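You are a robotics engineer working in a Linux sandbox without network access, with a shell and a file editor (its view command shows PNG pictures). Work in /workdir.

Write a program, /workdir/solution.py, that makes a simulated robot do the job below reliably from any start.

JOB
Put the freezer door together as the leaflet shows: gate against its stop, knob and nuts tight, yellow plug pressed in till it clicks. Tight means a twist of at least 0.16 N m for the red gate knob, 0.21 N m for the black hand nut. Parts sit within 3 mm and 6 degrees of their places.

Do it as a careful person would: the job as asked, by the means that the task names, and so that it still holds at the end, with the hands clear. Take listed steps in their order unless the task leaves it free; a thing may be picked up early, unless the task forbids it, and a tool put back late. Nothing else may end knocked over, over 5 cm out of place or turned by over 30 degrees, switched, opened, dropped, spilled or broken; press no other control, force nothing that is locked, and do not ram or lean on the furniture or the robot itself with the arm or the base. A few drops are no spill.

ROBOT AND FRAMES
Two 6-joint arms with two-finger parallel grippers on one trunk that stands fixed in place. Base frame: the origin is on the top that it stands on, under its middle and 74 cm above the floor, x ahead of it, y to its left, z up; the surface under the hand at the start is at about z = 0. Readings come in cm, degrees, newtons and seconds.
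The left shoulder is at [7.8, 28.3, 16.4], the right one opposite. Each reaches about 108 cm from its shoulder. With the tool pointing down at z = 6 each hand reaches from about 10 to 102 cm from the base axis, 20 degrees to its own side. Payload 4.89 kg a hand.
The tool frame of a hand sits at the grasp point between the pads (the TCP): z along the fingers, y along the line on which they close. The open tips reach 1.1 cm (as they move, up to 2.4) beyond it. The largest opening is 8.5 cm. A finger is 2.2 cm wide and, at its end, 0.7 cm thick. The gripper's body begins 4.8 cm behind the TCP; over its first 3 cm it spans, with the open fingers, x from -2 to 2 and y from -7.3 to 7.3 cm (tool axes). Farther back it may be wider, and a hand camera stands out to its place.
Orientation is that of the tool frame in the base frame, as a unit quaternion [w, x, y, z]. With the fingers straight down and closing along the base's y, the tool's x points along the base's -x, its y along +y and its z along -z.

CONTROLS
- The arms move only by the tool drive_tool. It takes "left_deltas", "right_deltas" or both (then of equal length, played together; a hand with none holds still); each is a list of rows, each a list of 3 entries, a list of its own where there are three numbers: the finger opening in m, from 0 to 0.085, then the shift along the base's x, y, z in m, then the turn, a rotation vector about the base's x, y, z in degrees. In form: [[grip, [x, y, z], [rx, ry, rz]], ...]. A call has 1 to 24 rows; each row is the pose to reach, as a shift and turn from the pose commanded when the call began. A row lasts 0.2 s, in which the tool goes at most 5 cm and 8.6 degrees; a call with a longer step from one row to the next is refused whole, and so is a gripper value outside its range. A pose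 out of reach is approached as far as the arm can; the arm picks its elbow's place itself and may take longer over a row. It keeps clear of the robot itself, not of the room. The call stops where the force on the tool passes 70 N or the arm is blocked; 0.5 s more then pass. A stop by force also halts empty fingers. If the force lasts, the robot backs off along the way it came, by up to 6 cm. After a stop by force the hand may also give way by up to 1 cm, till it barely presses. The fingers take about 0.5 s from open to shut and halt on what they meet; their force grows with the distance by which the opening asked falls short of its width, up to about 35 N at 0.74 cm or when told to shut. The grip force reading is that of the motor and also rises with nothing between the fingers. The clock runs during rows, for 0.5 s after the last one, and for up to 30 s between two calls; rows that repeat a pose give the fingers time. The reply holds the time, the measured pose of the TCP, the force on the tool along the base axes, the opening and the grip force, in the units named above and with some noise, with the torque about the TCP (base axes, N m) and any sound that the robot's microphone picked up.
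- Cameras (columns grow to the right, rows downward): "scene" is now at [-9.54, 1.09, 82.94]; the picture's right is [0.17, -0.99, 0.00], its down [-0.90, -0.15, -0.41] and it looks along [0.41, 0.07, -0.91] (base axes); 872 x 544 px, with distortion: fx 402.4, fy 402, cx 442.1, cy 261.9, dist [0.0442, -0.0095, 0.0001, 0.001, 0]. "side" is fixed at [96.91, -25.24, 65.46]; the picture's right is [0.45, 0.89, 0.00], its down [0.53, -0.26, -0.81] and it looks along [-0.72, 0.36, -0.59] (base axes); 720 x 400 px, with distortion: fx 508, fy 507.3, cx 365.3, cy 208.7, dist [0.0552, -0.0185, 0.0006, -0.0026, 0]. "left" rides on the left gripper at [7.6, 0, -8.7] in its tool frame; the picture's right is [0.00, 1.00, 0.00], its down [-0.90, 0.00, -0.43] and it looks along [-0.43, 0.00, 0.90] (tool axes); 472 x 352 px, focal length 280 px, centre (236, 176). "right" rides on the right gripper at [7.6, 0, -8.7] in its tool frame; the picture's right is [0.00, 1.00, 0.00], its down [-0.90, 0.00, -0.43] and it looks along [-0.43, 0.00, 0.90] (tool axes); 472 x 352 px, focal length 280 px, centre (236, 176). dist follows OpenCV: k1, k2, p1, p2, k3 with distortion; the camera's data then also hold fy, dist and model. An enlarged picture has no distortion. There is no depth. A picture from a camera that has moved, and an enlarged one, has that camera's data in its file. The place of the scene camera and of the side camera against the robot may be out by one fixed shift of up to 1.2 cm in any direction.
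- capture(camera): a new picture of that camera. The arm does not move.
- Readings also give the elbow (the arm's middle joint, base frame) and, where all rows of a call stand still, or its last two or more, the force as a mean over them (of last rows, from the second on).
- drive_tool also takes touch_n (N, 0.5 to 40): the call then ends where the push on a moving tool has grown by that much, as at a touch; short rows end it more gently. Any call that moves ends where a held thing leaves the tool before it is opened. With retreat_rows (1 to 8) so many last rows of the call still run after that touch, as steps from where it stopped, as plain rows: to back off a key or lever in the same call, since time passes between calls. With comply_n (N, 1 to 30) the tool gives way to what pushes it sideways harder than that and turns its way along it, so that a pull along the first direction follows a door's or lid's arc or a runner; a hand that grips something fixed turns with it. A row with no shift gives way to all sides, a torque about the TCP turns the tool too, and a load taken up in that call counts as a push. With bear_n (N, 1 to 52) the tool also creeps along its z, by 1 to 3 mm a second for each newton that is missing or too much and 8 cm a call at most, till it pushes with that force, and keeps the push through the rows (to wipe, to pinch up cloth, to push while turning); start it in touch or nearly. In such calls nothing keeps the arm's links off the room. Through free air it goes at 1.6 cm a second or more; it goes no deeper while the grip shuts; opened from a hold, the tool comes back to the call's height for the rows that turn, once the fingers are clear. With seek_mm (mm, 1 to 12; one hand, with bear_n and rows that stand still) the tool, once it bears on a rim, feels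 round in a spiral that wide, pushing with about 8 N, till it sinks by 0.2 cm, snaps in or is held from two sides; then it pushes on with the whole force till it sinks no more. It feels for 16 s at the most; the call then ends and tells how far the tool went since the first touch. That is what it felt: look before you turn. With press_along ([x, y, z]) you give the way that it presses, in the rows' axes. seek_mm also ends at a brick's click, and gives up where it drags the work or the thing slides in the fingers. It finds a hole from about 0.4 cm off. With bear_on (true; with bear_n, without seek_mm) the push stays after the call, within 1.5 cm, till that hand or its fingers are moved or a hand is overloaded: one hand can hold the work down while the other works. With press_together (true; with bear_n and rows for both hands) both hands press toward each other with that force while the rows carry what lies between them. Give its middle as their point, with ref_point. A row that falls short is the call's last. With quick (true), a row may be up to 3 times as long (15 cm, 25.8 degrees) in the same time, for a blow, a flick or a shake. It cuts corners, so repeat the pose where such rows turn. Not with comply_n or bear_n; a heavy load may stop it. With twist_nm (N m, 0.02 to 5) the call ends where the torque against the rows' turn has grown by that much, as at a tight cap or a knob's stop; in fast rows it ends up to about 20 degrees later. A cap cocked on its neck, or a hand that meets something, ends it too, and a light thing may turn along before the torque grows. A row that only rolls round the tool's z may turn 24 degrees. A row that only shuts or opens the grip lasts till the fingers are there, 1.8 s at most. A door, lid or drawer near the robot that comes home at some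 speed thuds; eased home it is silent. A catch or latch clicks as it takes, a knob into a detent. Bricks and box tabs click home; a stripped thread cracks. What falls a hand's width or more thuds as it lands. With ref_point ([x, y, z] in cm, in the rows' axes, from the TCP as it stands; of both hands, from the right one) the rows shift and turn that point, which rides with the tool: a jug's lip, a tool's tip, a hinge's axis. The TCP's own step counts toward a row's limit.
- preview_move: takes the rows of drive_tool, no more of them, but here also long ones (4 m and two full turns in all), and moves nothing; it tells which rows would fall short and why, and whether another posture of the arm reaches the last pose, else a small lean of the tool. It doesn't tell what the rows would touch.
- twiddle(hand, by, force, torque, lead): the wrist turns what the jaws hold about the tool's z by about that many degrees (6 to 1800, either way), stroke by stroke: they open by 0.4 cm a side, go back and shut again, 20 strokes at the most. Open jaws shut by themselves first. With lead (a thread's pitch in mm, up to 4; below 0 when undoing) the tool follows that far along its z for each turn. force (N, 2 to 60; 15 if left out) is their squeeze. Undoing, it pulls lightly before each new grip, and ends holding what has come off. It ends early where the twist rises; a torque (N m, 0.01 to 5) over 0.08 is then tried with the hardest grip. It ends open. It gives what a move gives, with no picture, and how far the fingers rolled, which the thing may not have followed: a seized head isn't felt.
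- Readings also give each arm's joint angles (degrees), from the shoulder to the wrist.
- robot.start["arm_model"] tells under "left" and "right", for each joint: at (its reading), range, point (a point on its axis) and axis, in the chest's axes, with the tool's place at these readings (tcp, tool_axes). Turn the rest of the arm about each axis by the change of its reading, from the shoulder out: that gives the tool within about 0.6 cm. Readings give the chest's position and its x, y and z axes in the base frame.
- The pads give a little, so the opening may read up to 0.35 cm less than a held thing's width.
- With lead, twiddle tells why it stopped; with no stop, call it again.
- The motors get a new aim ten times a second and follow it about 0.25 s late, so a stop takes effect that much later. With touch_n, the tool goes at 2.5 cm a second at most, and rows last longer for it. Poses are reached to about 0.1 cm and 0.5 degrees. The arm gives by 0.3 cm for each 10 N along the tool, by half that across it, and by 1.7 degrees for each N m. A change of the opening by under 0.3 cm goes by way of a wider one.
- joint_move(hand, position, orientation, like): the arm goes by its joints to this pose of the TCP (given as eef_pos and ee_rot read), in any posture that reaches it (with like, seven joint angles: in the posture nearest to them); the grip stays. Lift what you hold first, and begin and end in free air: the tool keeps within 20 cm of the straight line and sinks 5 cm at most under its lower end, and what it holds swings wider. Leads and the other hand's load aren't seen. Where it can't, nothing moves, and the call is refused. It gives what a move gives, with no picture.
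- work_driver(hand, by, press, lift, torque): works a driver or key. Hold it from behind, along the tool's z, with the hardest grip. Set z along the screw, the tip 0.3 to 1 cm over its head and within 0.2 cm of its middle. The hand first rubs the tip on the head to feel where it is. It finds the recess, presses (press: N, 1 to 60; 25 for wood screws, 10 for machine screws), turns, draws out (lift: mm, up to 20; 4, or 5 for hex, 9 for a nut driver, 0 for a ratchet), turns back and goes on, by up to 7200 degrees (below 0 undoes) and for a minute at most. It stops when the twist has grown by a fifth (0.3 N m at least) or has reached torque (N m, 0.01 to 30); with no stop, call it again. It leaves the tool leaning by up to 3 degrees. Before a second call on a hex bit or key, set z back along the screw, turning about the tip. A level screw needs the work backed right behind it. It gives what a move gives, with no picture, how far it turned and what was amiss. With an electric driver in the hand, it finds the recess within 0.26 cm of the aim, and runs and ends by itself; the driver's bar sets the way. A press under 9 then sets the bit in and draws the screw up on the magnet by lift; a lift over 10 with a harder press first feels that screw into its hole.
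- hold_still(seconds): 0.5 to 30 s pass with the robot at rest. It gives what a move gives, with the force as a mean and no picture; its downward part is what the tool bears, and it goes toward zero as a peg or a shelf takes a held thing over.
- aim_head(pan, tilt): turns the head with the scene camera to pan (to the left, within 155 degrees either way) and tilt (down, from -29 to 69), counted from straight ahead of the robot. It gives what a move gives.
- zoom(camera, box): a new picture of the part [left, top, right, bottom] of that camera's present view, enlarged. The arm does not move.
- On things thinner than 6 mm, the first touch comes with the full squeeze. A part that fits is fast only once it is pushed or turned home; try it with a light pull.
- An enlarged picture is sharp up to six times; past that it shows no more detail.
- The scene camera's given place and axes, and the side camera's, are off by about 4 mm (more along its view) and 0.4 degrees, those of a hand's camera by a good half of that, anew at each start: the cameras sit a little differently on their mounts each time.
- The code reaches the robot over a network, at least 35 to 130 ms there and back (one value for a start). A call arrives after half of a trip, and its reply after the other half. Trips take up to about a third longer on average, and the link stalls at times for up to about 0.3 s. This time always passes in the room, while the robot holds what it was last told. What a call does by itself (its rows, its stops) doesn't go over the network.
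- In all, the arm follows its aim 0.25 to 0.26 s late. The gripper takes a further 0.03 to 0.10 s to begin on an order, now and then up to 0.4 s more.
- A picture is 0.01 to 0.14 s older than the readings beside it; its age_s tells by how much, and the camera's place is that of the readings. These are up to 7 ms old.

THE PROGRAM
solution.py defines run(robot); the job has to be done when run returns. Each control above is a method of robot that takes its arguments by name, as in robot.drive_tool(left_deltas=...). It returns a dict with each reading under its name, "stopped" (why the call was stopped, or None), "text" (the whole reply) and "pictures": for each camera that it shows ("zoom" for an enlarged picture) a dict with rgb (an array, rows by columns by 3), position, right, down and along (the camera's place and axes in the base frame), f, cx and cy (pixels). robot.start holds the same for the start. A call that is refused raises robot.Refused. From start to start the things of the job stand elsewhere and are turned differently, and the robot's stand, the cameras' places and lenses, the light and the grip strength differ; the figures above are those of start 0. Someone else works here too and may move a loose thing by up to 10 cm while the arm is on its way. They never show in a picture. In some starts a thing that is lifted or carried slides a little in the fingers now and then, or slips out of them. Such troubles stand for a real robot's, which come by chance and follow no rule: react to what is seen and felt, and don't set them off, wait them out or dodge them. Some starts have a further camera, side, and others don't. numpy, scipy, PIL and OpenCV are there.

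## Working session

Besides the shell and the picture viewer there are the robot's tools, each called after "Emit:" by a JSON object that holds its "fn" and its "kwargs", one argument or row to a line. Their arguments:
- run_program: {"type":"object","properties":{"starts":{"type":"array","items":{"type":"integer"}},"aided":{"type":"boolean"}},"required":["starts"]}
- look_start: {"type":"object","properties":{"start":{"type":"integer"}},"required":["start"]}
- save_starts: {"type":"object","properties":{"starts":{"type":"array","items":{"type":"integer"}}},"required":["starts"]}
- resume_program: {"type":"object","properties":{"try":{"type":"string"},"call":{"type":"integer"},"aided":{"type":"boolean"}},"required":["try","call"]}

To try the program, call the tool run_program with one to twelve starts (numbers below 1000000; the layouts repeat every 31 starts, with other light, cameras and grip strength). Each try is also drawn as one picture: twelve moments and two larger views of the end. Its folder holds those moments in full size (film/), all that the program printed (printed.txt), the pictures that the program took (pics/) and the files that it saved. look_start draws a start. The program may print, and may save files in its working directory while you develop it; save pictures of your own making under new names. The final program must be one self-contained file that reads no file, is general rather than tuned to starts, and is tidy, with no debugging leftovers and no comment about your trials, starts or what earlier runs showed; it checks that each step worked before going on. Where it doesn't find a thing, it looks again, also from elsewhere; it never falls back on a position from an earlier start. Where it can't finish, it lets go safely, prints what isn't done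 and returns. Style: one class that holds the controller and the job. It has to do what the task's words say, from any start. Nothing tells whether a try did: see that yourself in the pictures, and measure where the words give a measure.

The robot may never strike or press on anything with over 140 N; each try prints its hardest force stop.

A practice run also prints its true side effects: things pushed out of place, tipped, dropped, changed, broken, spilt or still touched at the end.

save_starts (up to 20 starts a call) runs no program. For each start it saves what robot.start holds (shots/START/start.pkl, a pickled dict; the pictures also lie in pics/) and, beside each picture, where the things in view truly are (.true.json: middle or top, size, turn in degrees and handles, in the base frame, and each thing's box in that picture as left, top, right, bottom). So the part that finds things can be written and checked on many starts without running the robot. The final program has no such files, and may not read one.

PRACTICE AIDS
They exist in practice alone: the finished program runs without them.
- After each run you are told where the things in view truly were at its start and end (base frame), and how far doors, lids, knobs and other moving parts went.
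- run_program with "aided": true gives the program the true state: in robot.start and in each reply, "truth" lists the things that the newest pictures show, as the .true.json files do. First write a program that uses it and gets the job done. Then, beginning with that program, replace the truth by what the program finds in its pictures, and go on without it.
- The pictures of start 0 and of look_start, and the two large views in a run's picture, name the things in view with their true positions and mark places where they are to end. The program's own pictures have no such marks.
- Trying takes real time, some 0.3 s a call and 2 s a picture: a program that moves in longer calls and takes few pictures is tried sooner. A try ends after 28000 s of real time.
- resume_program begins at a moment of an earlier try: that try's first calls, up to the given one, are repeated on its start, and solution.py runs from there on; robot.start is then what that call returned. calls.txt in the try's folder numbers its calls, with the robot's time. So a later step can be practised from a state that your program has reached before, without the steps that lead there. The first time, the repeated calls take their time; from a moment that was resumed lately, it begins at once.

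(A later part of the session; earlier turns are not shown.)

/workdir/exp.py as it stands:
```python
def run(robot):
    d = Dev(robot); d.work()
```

Emit:
{"fn": "run_program", "kwargs": {
  "starts": [12,2,7,13,18,14,20,19],
  "aided": true
}}

```text
start 12: the program ran to its end; ended at 846 s after 573 calls; force stops 0; side effects: none; picture: runs/031_start12/film.png
truly, at the start (base frame, cm): round steel door plate middle [28.8, -5.9, 4.0], turned -90.0 degrees; red port seal middle [20.0, 13.6, 0.8], turned -87.0 degrees; white slide gate middle [3.1, 18.6, 1.8], turned 59.0 degrees; pressure bar middle [3.0, -21.3, 0.6], turned 2.0 degrees; gate spring middle [12.9, -20.7, 1.0], turned 80.0 degrees; gate spring middle [9.6, 3.2, 1.0], turned 34.0 degrees; steel chute middle [34.8, 26.1, 2.5], turned 79.0 degrees; steel filler neck middle [32.9, -35.6, 2.4], turned 95.0 degrees; black hand nut middle [24.8, -28.9, 0.9], turned 176.0 degrees; black hand nut middle [33.7, -45.7, 0.9], turned 164.0 degrees; red gate knob middle [40.4, 14.5, 1.5], turned -99.0 degrees; yellow filler plug middle [37.6, -28.9, 1.4], turned -102.0 degrees; door leaflet middle [58.1, -4.1, 13.3], turned -85.0 degrees
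truly, at the end (base frame, cm): round steel door plate middle [28.8, -5.8, 4.0], turned -90.0 degrees; red port seal middle [23.9, -7.1, 1.8], turned -57.0 degrees; white slide gate middle [25.3, -7.0, 4.4], turned -90.0 degrees; pressure bar middle [23.9, -7.1, 3.8], turned -90.0 degrees; gate spring middle [24.1, -1.7, 5.4], turned 81.0 degrees; gate spring middle [24.0, -12.3, 5.4], turned 30.0 degrees; steel chute middle [18.9, -6.9, 4.2], turned -90.0 degrees; steel filler neck middle [37.0, -7.0, 3.5], turned 154.0 degrees; black hand nut middle [23.9, -12.3, 7.3], turned 148.0 degrees; black hand nut middle [24.0, -1.7, 7.3], turned -123.0 degrees; red gate knob middle [28.5, -7.0, 6.7], turned -120.0 degrees; yellow filler plug middle [37.0, -7.0, 6.6], turned -71.0 degrees

start 2: the program ran to its end; ended at 500 s after 274 calls; force stops 0; side effects: door bar is still touched; picture: runs/031_start2/film.png
truly, at the start (base frame, cm): round steel door plate middle [29.5, 3.6, 4.0], turned -2.0 degrees; red port seal middle [7.2, -26.1, 0.8], turned -17.0 degrees; white slide gate middle [36.6, -19.0, 1.8], turned 169.0 degrees; pressure bar middle [3.6, 26.8, 0.6], turned -166.0 degrees; gate spring middle [9.2, 1.1, 1.0], turned 133.0 degrees; gate spring middle [22.2, 26.4, 1.0], turned -176.0 degrees; steel chute middle [29.9, -29.3, 2.5], turned -2.0 degrees; steel filler neck middle [25.1, 43.4, 2.4], turned 53.0 degrees; black hand nut middle [31.2, 31.0, 0.9], turned -150.0 degrees; black hand nut middle [15.9, 25.2, 0.9], turned -6.0 degrees; red gate knob middle [-0.4, -15.2, 1.5], turned -63.0 degrees; yellow filler plug middle [8.0, 7.4, 1.4], turned -165.0 degrees
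truly, at the end (base frame, cm): round steel door plate middle [29.5, 3.6, 4.0], turned -2.0 degrees; red port seal middle [30.6, -1.3, 1.8], turned 7.0 degrees; white slide gate middle [30.6, 0.1, 4.4], turned -3.0 degrees; pressure bar middle [6.7, -13.9, 65.8], turned 60.0 degrees; gate spring middle [9.2, 1.1, 1.0], turned 133.0 degrees; gate spring middle [22.2, 26.4, 1.0], turned -176.0 degrees; steel chute middle [29.9, -29.3, 2.5], turned -2.0 degrees; steel filler neck middle [25.1, 43.4, 2.4], turned 53.0 degrees; black hand nut middle [31.2, 31.0, 0.9], turned -150.0 degrees; black hand nut middle [15.9, 25.2, 0.9], turned -6.0 degrees; red gate knob middle [30.7, 3.3, 6.7], turned -35.0 degrees; yellow filler plug middle [8.0, 7.4, 1.4], turned -165.0 degrees

start 7: the program ran to its end; ended at 818 s after 510 calls; force stops 0; side effects: none; picture: runs/031_start7/film.png
truly, at the start (base frame, cm): round steel door plate middle [30.6, 4.5, 4.0], turned -89.0 degrees; red port seal middle [3.3, 10.2, 0.8], turned 48.0 degrees; white slide gate middle [33.8, 46.3, 1.8], turned 37.0 degrees; pressure bar middle [27.9, -23.6, 0.6], turned 92.0 degrees; gate spring middle [9.5, -5.8, 1.0], turned -71.0 degrees; gate spring middle [45.7, -1.0, 1.0], turned -132.0 degrees; steel chute middle [3.8, 27.9, 2.5], turned 134.0 degrees; steel filler neck middle [44.3, -18.2, 2.4], turned -66.0 degrees; black hand nut middle [19.1, -30.7, 0.9], turned 37.0 degrees; black hand nut middle [38.5, -28.5, 0.9], turned -55.0 degrees; red gate knob middle [31.9, 25.7, 1.5], turned -141.0 degrees; yellow filler plug middle [36.1, -18.1, 1.4], turned -75.0 degrees; door leaflet middle [61.8, 3.0, 13.3], turned -99.0 degrees; glove carton middle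 [68.0, 51.0, 6.0], turned -95.0 degrees
truly, at the end (base frame, cm): round steel door plate middle [30.5, 4.4, 4.0], turned -90.0 degrees; red port seal middle [25.7, 3.2, 1.8], turned 24.0 degrees; white slide gate middle [27.1, 3.2, 4.4], turned -90.0 degrees; pressure bar middle [25.7, 3.2, 3.8], turned 90.0 degrees; gate spring middle [25.7, 8.5, 5.4], turned -41.0 degrees; gate spring middle [25.8, -2.2, 5.4], turned -72.0 degrees; steel chute middle [20.7, 3.2, 4.2], turned -90.0 degrees; steel filler neck middle [38.7, 3.3, 3.5], turned -65.0 degrees; black hand nut middle [25.7, 8.5, 7.3], turned 62.0 degrees; black hand nut middle [25.8, -2.1, 7.3], turned -42.0 degrees; red gate knob middle [30.3, 3.2, 6.7], turned -161.0 degrees; yellow filler plug middle [38.7, 3.3, 6.6], turned -74.0 degrees

start 13: the program ran to its end; ended at 951 s after 591 calls; force stops 0; side effects: none; picture: runs/031_start13/film.png
truly, at the start (base frame, cm): round steel door plate middle [28.2, -5.3, 4.0], turned 93.0 degrees; red port seal middle [22.5, 36.0, 0.8], turned 157.0 degrees; white slide gate middle [9.4, 21.8, 1.8], turned 100.0 degrees; pressure bar middle [9.7, -28.2, 0.6], turned 122.0 degrees; gate spring middle [27.1, -24.5, 1.0], turned -46.0 degrees; gate spring middle [17.8, -25.7, 1.0], turned -61.0 degrees; steel chute middle [27.7, 26.3, 2.5], turned 103.0 degrees; steel filler neck middle [18.6, -47.1, 2.4], turned 52.0 degrees; black hand nut middle [28.3, -39.8, 0.9], turned -67.0 degrees; black hand nut middle [24.9, -33.7, 0.9], turned 129.0 degrees; red gate knob middle [22.6, 15.8, 1.5], turned 66.0 degrees; yellow filler plug middle [47.7, -34.2, 1.4], turned 135.0 degrees; door leaflet middle [57.9, 1.4, 13.3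], turned -83.0 degrees; glove carton middle [63.0, 41.0, 6.0], turned -95.0 degrees
truly, at the end (base frame, cm): round steel door plate middle [28.2, -5.3, 4.0], turned 94.0 degrees; red port seal middle [32.8, -3.8, 1.8], turned 16.0 degrees; white slide gate middle [31.5, -3.9, 4.4], turned 93.0 degrees; pressure bar middle [32.9, -3.9, 3.8], turned 93.0 degrees; gate spring middle [32.6, 1.5, 5.4], turned -82.0 degrees; gate spring middle [33.2, -9.0, 5.4], turned -57.0 degrees; steel chute middle [37.9, -3.4, 4.2], turned 94.0 degrees; steel filler neck middle [19.9, -4.6, 3.5], turned 27.0 degrees; black hand nut middle [32.6, 1.5, 7.3], turned -69.0 degrees; black hand nut middle [33.2, -9.1, 7.3], turned 119.0 degrees; red gate knob middle [28.3, -4.0, 6.7], turned 47.0 degrees; yellow filler plug middle [19.9, -4.6, 6.6], turned -162.0 degrees

start 18: the program ran to its end; ended at 967 s after 641 calls; force stops 0; side effects: none; picture: runs/031_start18/film.png
truly, at the start (base frame, cm): round steel door plate middle [25.0, -3.6, 4.0], turned -90.0 degrees; red port seal middle [14.0, 17.8, 0.8], turned -145.0 degrees; white slide gate middle [4.8, 28.6, 1.8], turned 67.0 degrees; pressure bar middle [4.1, -29.8, 0.6], turned 32.0 degrees; gate spring middle [35.0, -22.4, 1.0], turned -88.0 degrees; gate spring middle [40.1, -10.9, 1.0], turned -141.0 degrees; steel chute middle [32.3, 33.1, 2.5], turned -81.0 degrees; steel filler neck middle [4.8, -11.1, 2.4], turned 146.0 degrees; black hand nut middle [19.6, -25.8, 0.9], turned -79.0 degrees; black hand nut middle [24.6, -22.6, 0.9], turned 90.0 degrees; red gate knob middle [23.0, 14.0, 1.5], turned -95.0 degrees; yellow filler plug middle [30.3, -20.9, 1.4], turned 88.0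 degrees; door leaflet middle [55.5, -7.8, 13.3], turned -99.0 degrees; glove carton middle [63.0, 46.0, 6.0], turned -95.0 degrees
truly, at the end (base frame, cm): round steel door plate middle [25.0, -3.5, 4.0], turned -90.0 degrees; red port seal middle [20.2, -4.6, 1.8], turned 36.0 degrees; white slide gate middle [21.5, -4.7, 4.4], turned -91.0 degrees; pressure bar middle [20.1, -4.7, 3.8], turned -90.0 degrees; gate spring middle [20.1, -10.1, 5.4], turned -27.0 degrees; gate spring middle [20.2, 0.6, 5.4], turned -83.0 degrees; steel chute middle [15.1, -4.7, 4.2], turned -90.0 degrees; steel filler neck middle [33.1, -4.7, 3.5], turned -169.0 degrees; black hand nut middle [20.1, -10.0, 7.3], turned -68.0 degrees; black hand nut middle [20.2, 0.6, 7.3], turned 102.0 degrees; red gate knob middle [24.7, -4.8, 6.7], turned -124.0 degrees; yellow filler plug middle [33.1, -4.7, 6.6], turned 89.0 degrees

start 14: the program ran to its end; ended at 837 s after 548 calls; force stops 0; side effects: none; picture: runs/031_start14/film.png
truly, at the start (base frame, cm): round steel door plate middle [33.1, -6.0, 4.0], turned -85.0 degrees; red port seal middle [10.4, -2.5, 0.8], turned 90.0 degrees; white slide gate middle [29.1, 28.0, 1.8], turned -102.0 degrees; pressure bar middle [23.6, -29.8, 0.6], turned 147.0 degrees; gate spring middle [22.3, -37.5, 1.0], turned -124.0 degrees; gate spring middle [32.6, -37.6, 1.0], turned -98.0 degrees; steel chute middle [15.5, 16.2, 2.5], turned -5.0 degrees; steel filler neck middle [38.8, -34.6, 2.4], turned -5.0 degrees; black hand nut middle [26.3, -45.7, 0.9], turned -158.0 degrees; black hand nut middle [44.1, -44.0, 0.9], turned -91.0 degrees; red gate knob middle [22.3, 11.4, 1.5], turned -98.0 degrees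; yellow filler plug middle [34.3, -26.6, 1.4], turned 177.0 degrees; door leaflet middle [64.0, -18.2, 13.3], turned -90.0 degrees
truly, at the end (base frame, cm): round steel door plate middle [33.1, -6.0, 4.0], turned -86.0 degrees; red port seal middle [28.4, -7.6, 1.8], turned 176.0 degrees; white slide gate middle [29.7, -7.4, 4.4], turned -86.0 degrees; pressure bar middle [28.5, -7.6, 3.8], turned 94.0 degrees; gate spring middle [28.8, -12.8, 5.4], turned -125.0 degrees; gate spring middle [28.0, -2.3, 5.4], turned -34.0 degrees; steel chute middle [23.3, -8.0, 4.2], turned -85.0 degrees; steel filler neck middle [41.3, -6.6, 3.5], turned 29.0 degrees; black hand nut middle [28.8, -12.9, 7.3], turned -178.0 degrees; black hand nut middle [28.0, -2.3, 7.3], turned -61.0 degrees; red gate knob middle [32.9, -7.2, 6.7], turned -148.0 degrees; yellow filler plug middle [41.3, -6.6, 6.6], turned -147.0 degrees

start 20: the program ran to its end; ended at 851 s after 569 calls; force stops 0; side effects: none; picture: runs/031_start20/film.png
truly, at the start (base frame, cm): round steel door plate middle [29.3, 0.1, 4.0], turned -92.0 degrees; red port seal middle [28.2, 24.1, 0.8], turned 18.0 degrees; white slide gate middle [8.7, 28.7, 1.8], turned 51.0 degrees; pressure bar middle [27.7, -21.3, 0.6], turned 35.0 degrees; gate spring middle [49.6, -1.4, 1.0], turned -139.0 degrees; gate spring middle [11.6, -7.4, 1.0], turned -23.0 degrees; steel chute middle [43.9, 19.1, 2.5], turned 15.0 degrees; steel filler neck middle [47.2, 5.2, 2.4], turned -177.0 degrees; black hand nut middle [24.6, -29.9, 0.9], turned -57.0 degrees; black hand nut middle [41.4, -32.6, 0.9], turned -100.0 degrees; red gate knob middle [38.2, 30.7, 1.5], turned -40.0 degrees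; yellow filler plug middle [41.3, -24.8, 1.4], turned -110.0 degrees; door leaflet middle [62.8, -6.5, 13.3], turned -91.0 degrees
truly, at the end (base frame, cm): round steel door plate middle [29.3, 0.1, 4.0], turned -91.0 degrees; red port seal middle [24.5, -0.9, 1.8], turned 105.0 degrees; white slide gate middle [25.8, -0.9, 4.4], turned -91.0 degrees; pressure bar middle [24.5, -0.9, 3.8], turned -92.0 degrees; gate spring middle [24.4, -6.2, 5.4], turned -170.0 degrees; gate spring middle [24.6, 4.3, 5.4], turned -55.0 degrees; steel chute middle [19.5, -0.8, 4.2], turned -92.0 degrees; steel filler neck middle [37.4, -1.3, 3.5], turned -177.0 degrees; black hand nut middle [24.6, 4.3, 7.3], turned -65.0 degrees; black hand nut middle [24.3, -6.3, 7.3], turned -70.0 degrees; red gate knob middle [29.0, -1.0, 6.7], turned -62.0 degrees; yellow filler plug middle [37.4, -1.3, 6.6], turned -81.0 degrees

start 19: the program ran to its end; ended at 941 s after 640 calls; force stops 0; side effects: none; picture: runs/031_start19/film.png
truly, at the start (base frame, cm): round steel door plate middle [25.0, 5.2, 4.0], turned -90.0 degrees; red port seal middle [3.7, 25.4, 0.8], turned 138.0 degrees; white slide gate middle [17.6, 36.3, 1.8], turned 23.0 degrees; pressure bar middle [12.8, -19.2, 0.6], turned 107.0 degrees; gate spring middle [9.7, 15.1, 1.0], turned 22.0 degrees; gate spring middle [27.6, -23.7, 1.0], turned 17.0 degrees; steel chute middle [36.3, 26.5, 2.5], turned 127.0 degrees; steel filler neck middle [3.4, -12.6, 2.4], turned -73.0 degrees; black hand nut middle [18.4, -40.0, 0.9], turned -65.0 degrees; black hand nut middle [11.5, -30.9, 0.9], turned 27.0 degrees; red gate knob middle [19.2, 25.4, 1.5], turned -10.0 degrees; yellow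 filler plug middle [30.1, -17.2, 1.4], turned 0.0 degrees; door leaflet middle [58.2, 11.0, 13.3], turned -84.0 degrees; glove carton middle [63.0, 51.0, 6.0], turned -95.0 degrees
truly, at the end (base frame, cm): round steel door plate middle [25.0, 5.2, 4.0], turned -90.0 degrees; red port seal middle [20.2, 4.1, 1.8], turned -42.0 degrees; white slide gate middle [21.6, 4.0, 4.4], turned -91.0 degrees; pressure bar middle [20.2, 4.0, 3.8], turned -90.0 degrees; gate spring middle [20.2, -1.2, 5.4], turned 22.0 degrees; gate spring middle [20.1, 9.3, 5.4], turned 56.0 degrees; steel chute middle [15.2, 4.1, 4.2], turned -90.0 degrees; steel filler neck middle [33.2, 3.9, 3.5], turned -16.0 degrees; black hand nut middle [20.2, 9.3, 7.3], turned -8.0 degrees; black hand nut middle [20.1, -1.3, 7.3], turned 24.0 degrees; red gate knob middle [24.8, 4.0, 6.7], turned -7.0 degrees; yellow filler plug middle [33.2, 3.9, 6.6], turned -1.0 degrees
```

```bash
cd /workdir && ls && wc -l src/*.py && cat rep.sh mk.sh && ./rep.sh 031 | cut -c1-220 | head -150
```

```text
base.py
cal1.npy
cal1.pkl
cal1.py
cal2.py
dev.py
e1.py
exp.py
exp_carry.py
exp_drop.py
feas.py
fit.py
g1.txt
g2.txt
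geo1.py
geo2.py
ghost.py
kin.py
lib.py
lint.py
mk.sh
mont.py
old
pics
py
rep.sh
runs
scenes.pkl
shots
show.sh
solution.py
src
start0
sub.py
t_absent.py
t_c18.py
t_drop.py
t_hand.py
t_leaf.py
t_load.py
t_r2.py
t_scene.py
t_seat.py
t_shapes.py
t_tilt.py
t_wall.py
truth.py
vis.py
walls.pkl
  108 src/00_head.py
   92 src/04_arms.py
  123 src/05_shapes.py
  105 src/06_parts.py
  369 src/07_pictures.py
  153 src/10_motion.py
   85 src/20_plan.py
   96 src/25_grasp.py
   96 src/30_look.py
  137 src/35_find.py
  208 src/40_handle.py
   73 src/50_finish.py
  105 src/60_job.py
    4 src/90_run.py
 1754 total
#!/bin/bash
# ./rep.sh NNN : short report of a batch
cd /workdir; for d in runs/$1_*; do echo "== $d"; grep -E "TROUBLE|BALK|dropped|doubt|noted|Stopped|Not |assembled|Error|survey|DROP" $d/log.txt | cut -c1-${2:-190}; echo "   touches $(grep -c touched $d/log.txt) seeks $(grep -c sought $d/log.txt) multi $(grep -cE 'seated.* [34] s' $d/log.txt) $(grep inspect $d/log.txt | tail -1 | grep -o 't[0-9]* real.*')"; done
#!/bin/bash
# ./mk.sh exp.py : experiment build with dev helpers
cd /workdir; cat src/[0-8]*.py dev.py ${1:-exp.py} > solution.py; python3 -c "import ast;ast.parse(open('solution.py').read())"
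== runs/031_start12
survey ends [-71.  60.] shift [-0.91  0.09] [] [] []
The door is assembled.
   touches 13 seeks 3 multi 7 t799 real1228
== runs/031_start13
survey ends [-72.  59.] shift [0.03 0.49] [] [] []
  59 TROUBLE RuntimeError('the seal does not go in') 
  62 TROUBLE RuntimeError("the seal can't be seated in this grip") 
   BALK the left hand can't get down to the bar [  9.66 -28.26   2.96] at [  9.72 -28.34  15.09] [-0.8  0.3 -0.2] left joints allow a turn about the tool's z of: [190.0, -100.0]
 192 TROUBLE RuntimeError("the left hand can't get down to the bar") 
 254 TROUBLE RuntimeError('the fingers did not close on the spring') 
   BALK the left hand can't get down to the neck [ 18.95 -46.5    4.01] at [ 19.02 -46.56  15.  ] [ 0.2 -0.6  0. ] left joints allow a turn about the tool's z of: [120.0, -220.0]
 484 TROUBLE RuntimeError("the left hand can't get down to the neck") 
   BALK the left hand can't get down to the neck [ 19.2  -46.73   4.01] at [ 19.22 -46.73  15.  ] [0.6 0.3 0.1] left joints allow a turn about the tool's z of: [90.0, -260.0]
 491 TROUBLE RuntimeError("the left hand can't get down to the neck") 
   BALK the left hand can't get down to the neck [ 19.28 -46.7    4.01] at [ 19.28 -46.68  15.07] [ 0.3  0.8 -0.2] left joints allow a turn about the tool's z of: [270.0, -80.0]
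 499 TROUBLE RuntimeError("the left hand can't get down to the neck") 
The door is assembled.
   touches 13 seeks 5 multi 6 t932 real1352
== runs/031_start14
survey ends [-78.  55.] shift [-0.68  0.18] [] [] []
 479 TROUBLE RuntimeError('the fingers did not close on the plug') 
The door is assembled.
   touches 12 seeks 1 multi 6 t790 real1137
== runs/031_start18
survey ends [-66.  64.] shift [0.66 0.14] [] [] []
  59 TROUBLE RuntimeError('the fingers did not close on the seal') 
   BALK the right hand can't get down to the gate [14.93 29.96  3.14] at [14.99 29.98 15.01] [ 0.7 -0.4  0. ] right joints allow a turn about the tool's z of: [100.0, -240.0]
 119 TROUBLE RuntimeError("the right hand can't get down to the gate") 
   BALK the right hand can't get down to the gate [14.88 29.94  3.14] at [14.92 29.95 15.01] [ 0.4  0.4 -0.7] right joints allow a turn about the tool's z of: [280.0, -60.0]
 127 TROUBLE RuntimeError("the right hand can't get down to the gate") 
   BALK the left hand can't get down to the bar [  7.09 -27.93   2.61] at [  7.   -27.92  15.04] [-0.6  1.2 -0.2] left joints allow a turn about the tool's z of: [20.0, -110.0]
 248 TROUBLE RuntimeError("the left hand can't get down to the bar") 
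   BALK the left hand can't get down to the bar [  7.09 -27.95   2.61] at [  7.1  -27.91  15.04] [ 0.2 -0.6  0.3] left joints allow a turn about the tool's z of: [280.0, -60.0]
 258 TROUBLE RuntimeError("the left hand can't get down to the bar") 
 544 dropped neck at [  4.93 -11.19  10.9 ] plate [24.94 -4.73]
 544 TROUBLE RuntimeError('the neck slipped out of the fingers') 
 557 noted   neck s0.72 [  4.95 -11.11   2.42] tilt0 mat err[-0.05  0.09  0.02] yaw0 tilt0
The door is assembled.
   touches 12 seeks 1 multi 6 t949 real1395
== runs/031_start19
survey ends [-61.  69.] shift [-0.16 -0.08] [] [] []
 203 TROUBLE RuntimeError('the knob does not sit in its place') 
 246 dropped bar at [ 12.75 -19.1   12.13] plate [24.95  3.97]
 246 TROUBLE RuntimeError('the bar slipped out of the fingers') 
 259 noted   bar s0.89 [ 11.5 -19.2   0.6] tilt0 mat err[-0.1  0.1 -0. ] yaw-0 tilt0
The door is assembled.
   touches 13 seeks 3 multi 7 t919 real1350
== runs/031_start2
survey ends [-65.  66.] shift [-0.22  0.47] [] [] []
   BALK the right hand can't get down to the bar [ 3.61 26.82  2.96] at [ 3.67 26.93 15.  ] [ 0.   0.5 -0.2] right joints allow a turn about the tool's z of: [90.0, -160.0]
 223 TROUBLE RuntimeError("the right hand can't get down to the bar") 
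   BALK the right hand can't get down to the bar [ 3.62 26.77  2.96] at [ 3.59 26.73 15.04] [ 0.5  0.1 -0.2] right joints allow a turn about the tool's z of: [280.0, -60.0]
 233 TROUBLE RuntimeError("the right hand can't get down to the bar") 
   BALK the right arm falls short [41.95 37.24 15.  ] at [11.31 23.37 14.65] [ 0.5  0.1 -2.9] right hand out of reach, approached as far as the arm can: row 8 (row 8: the arm would meet the 
 250 TROUBLE RuntimeError('the right arm falls short') 
   BALK the left arm has no clear way [18.84 13.74 67.8 ] at [24.11 52.45 71.85] [-0.1 -0.4 -0.1] right joints allow a turn about the tool's z of: [170.0, -10.0]
 252 TROUBLE RuntimeError('the left arm has no clear way') 
   BALK the left arm has no clear way [18.84 13.74 67.8 ] at [24.11 52.45 71.85] [-0.7  0.  -0.7] right joints allow a turn about the tool's z of: [170.0, -10.0]
 254 TROUBLE RuntimeError('the left arm has no clear way') 
   BALK the left arm has no clear way [18.84 13.74 67.8 ] at [24.11 52.45 71.85] [-0.5 -0.1 -0.5] right joints allow a turn about the tool's z of: [170.0, -10.0]
 256 TROUBLE RuntimeError('the left arm has no clear way') 
   BALK the left arm has no clear way [18.84 13.74 67.8 ] at [24.11 52.45 71.85] [-0.8 -0.3 -0.4] right joints allow a turn about the tool's z of: [170.0, -10.0]
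 258 TROUBLE RuntimeError('the left arm has no clear way') 
   BALK the left arm has no clear way [18.84 13.74 67.8 ] at [24.11 52.45 71.85] [0.1 0.3 0.1] right joints allow a turn about the tool's z of: [170.0, -10.0]
 260 TROUBLE RuntimeError('the left arm has no clear way') 
   BALK the left arm has no clear way [18.84 13.74 67.8 ] at [24.11 52.45 71.85] [0.3 0.3 0.7] right joints allow a turn about the tool's z of: [170.0, -10.0]
 262 TROUBLE RuntimeError('the left arm has no clear way') 
   BALK the left arm has no clear way [18.84 13.74 67.8 ] at [24.11 52.45 71.85] [ 1.  -0.2  0.4] right joints allow a turn about the tool's z of: [170.0, -10.0]
 264 TROUBLE RuntimeError('the left arm has no clear way') 
Stopped: the left arm has no clear way.
   BALK the left arm has no clear way [18.84 13.74 67.8 ] at [24.11 52.45 71.85] [ 0.4 -0.1 -0.1] right joints allow a turn about the tool's z of: [170.0, -10.0]
 266 TROUBLE RuntimeError('the left arm has no clear way') 
   BALK the left arm has no clear way [18.84 13.74 67.8 ] at [24.11 52.45 71.85] [-0.1 -1.6  0.2] right joints allow a turn about the tool's z of: [170.0, -10.0]
 268 TROUBLE RuntimeError('the left arm has no clear way') 
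   BALK the left arm has no clear way [18.84 13.74 67.8 ] at [24.11 52.45 71.85] [0.4 0.4 0.2] right joints allow a turn about the tool's z of: [170.0, -10.0]
 270 TROUBLE RuntimeError('the left arm has no clear way') 
   BALK the left arm has no clear way [18.84 13.74 67.8 ] at [24.11 52.45 71.85] [ 0.3  0.2 -0.2] right joints allow a turn about the tool's z of: [170.0, -10.0]
Not done: bar, first spring, second spring, first nut, second nut, chute, neck, plug
   touches 4 seeks 1 multi 0 t339 real495
== runs/031_start20
survey ends [-67.  66.] shift [-0.96 -0.36] [] [] []
 209 TROUBLE RuntimeError('the fingers did not close on the bar') 
The door is assembled.
   touches 13 seeks 4 multi 7 t805 real1234
== runs/031_start7
survey ends [-61.  69.] shift [ 0.51 -0.1 ] [] [] []
  86 dropped gate at [33.82 46.23 11.86] plate [30.56  3.22]
  86 TROUBLE RuntimeError('the gate slipped out of the fingers') 
 100 noted   gate s0.76 [33.43 46.72  1.8 ] tilt0 mat err[ 0.23 -0.28 -0.  ] yaw-0 tilt0
The door is assembled.
   touches 12 seeks 2 multi 6 t792 real1187
```

```bash
cd /workdir && cat g2.txt | tail -40
```

```text
seal 16 (0, 90) mean [0.79 0.13] least margin 0.35
knob 11 (0, 90, 180) mean [0.85 0.54 0.49] least margin 0.25
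spring 17 (0, 90) mean [0.64 0.22] least margin 0.34
nut 21 (0, 37, 90, 180) mean [0.8  0.41 0.23 0.33] least margin 0.33
chute 5 (0, 90, -90) mean [0.63 0.13 0.18] least margin 0.41
neck 5 (0, 90, 180) mean [0.66 0.23 0.39] least margin 0.24
plug 5 (0, 134) mean [0.83 0.4 ] least margin 0.38
```

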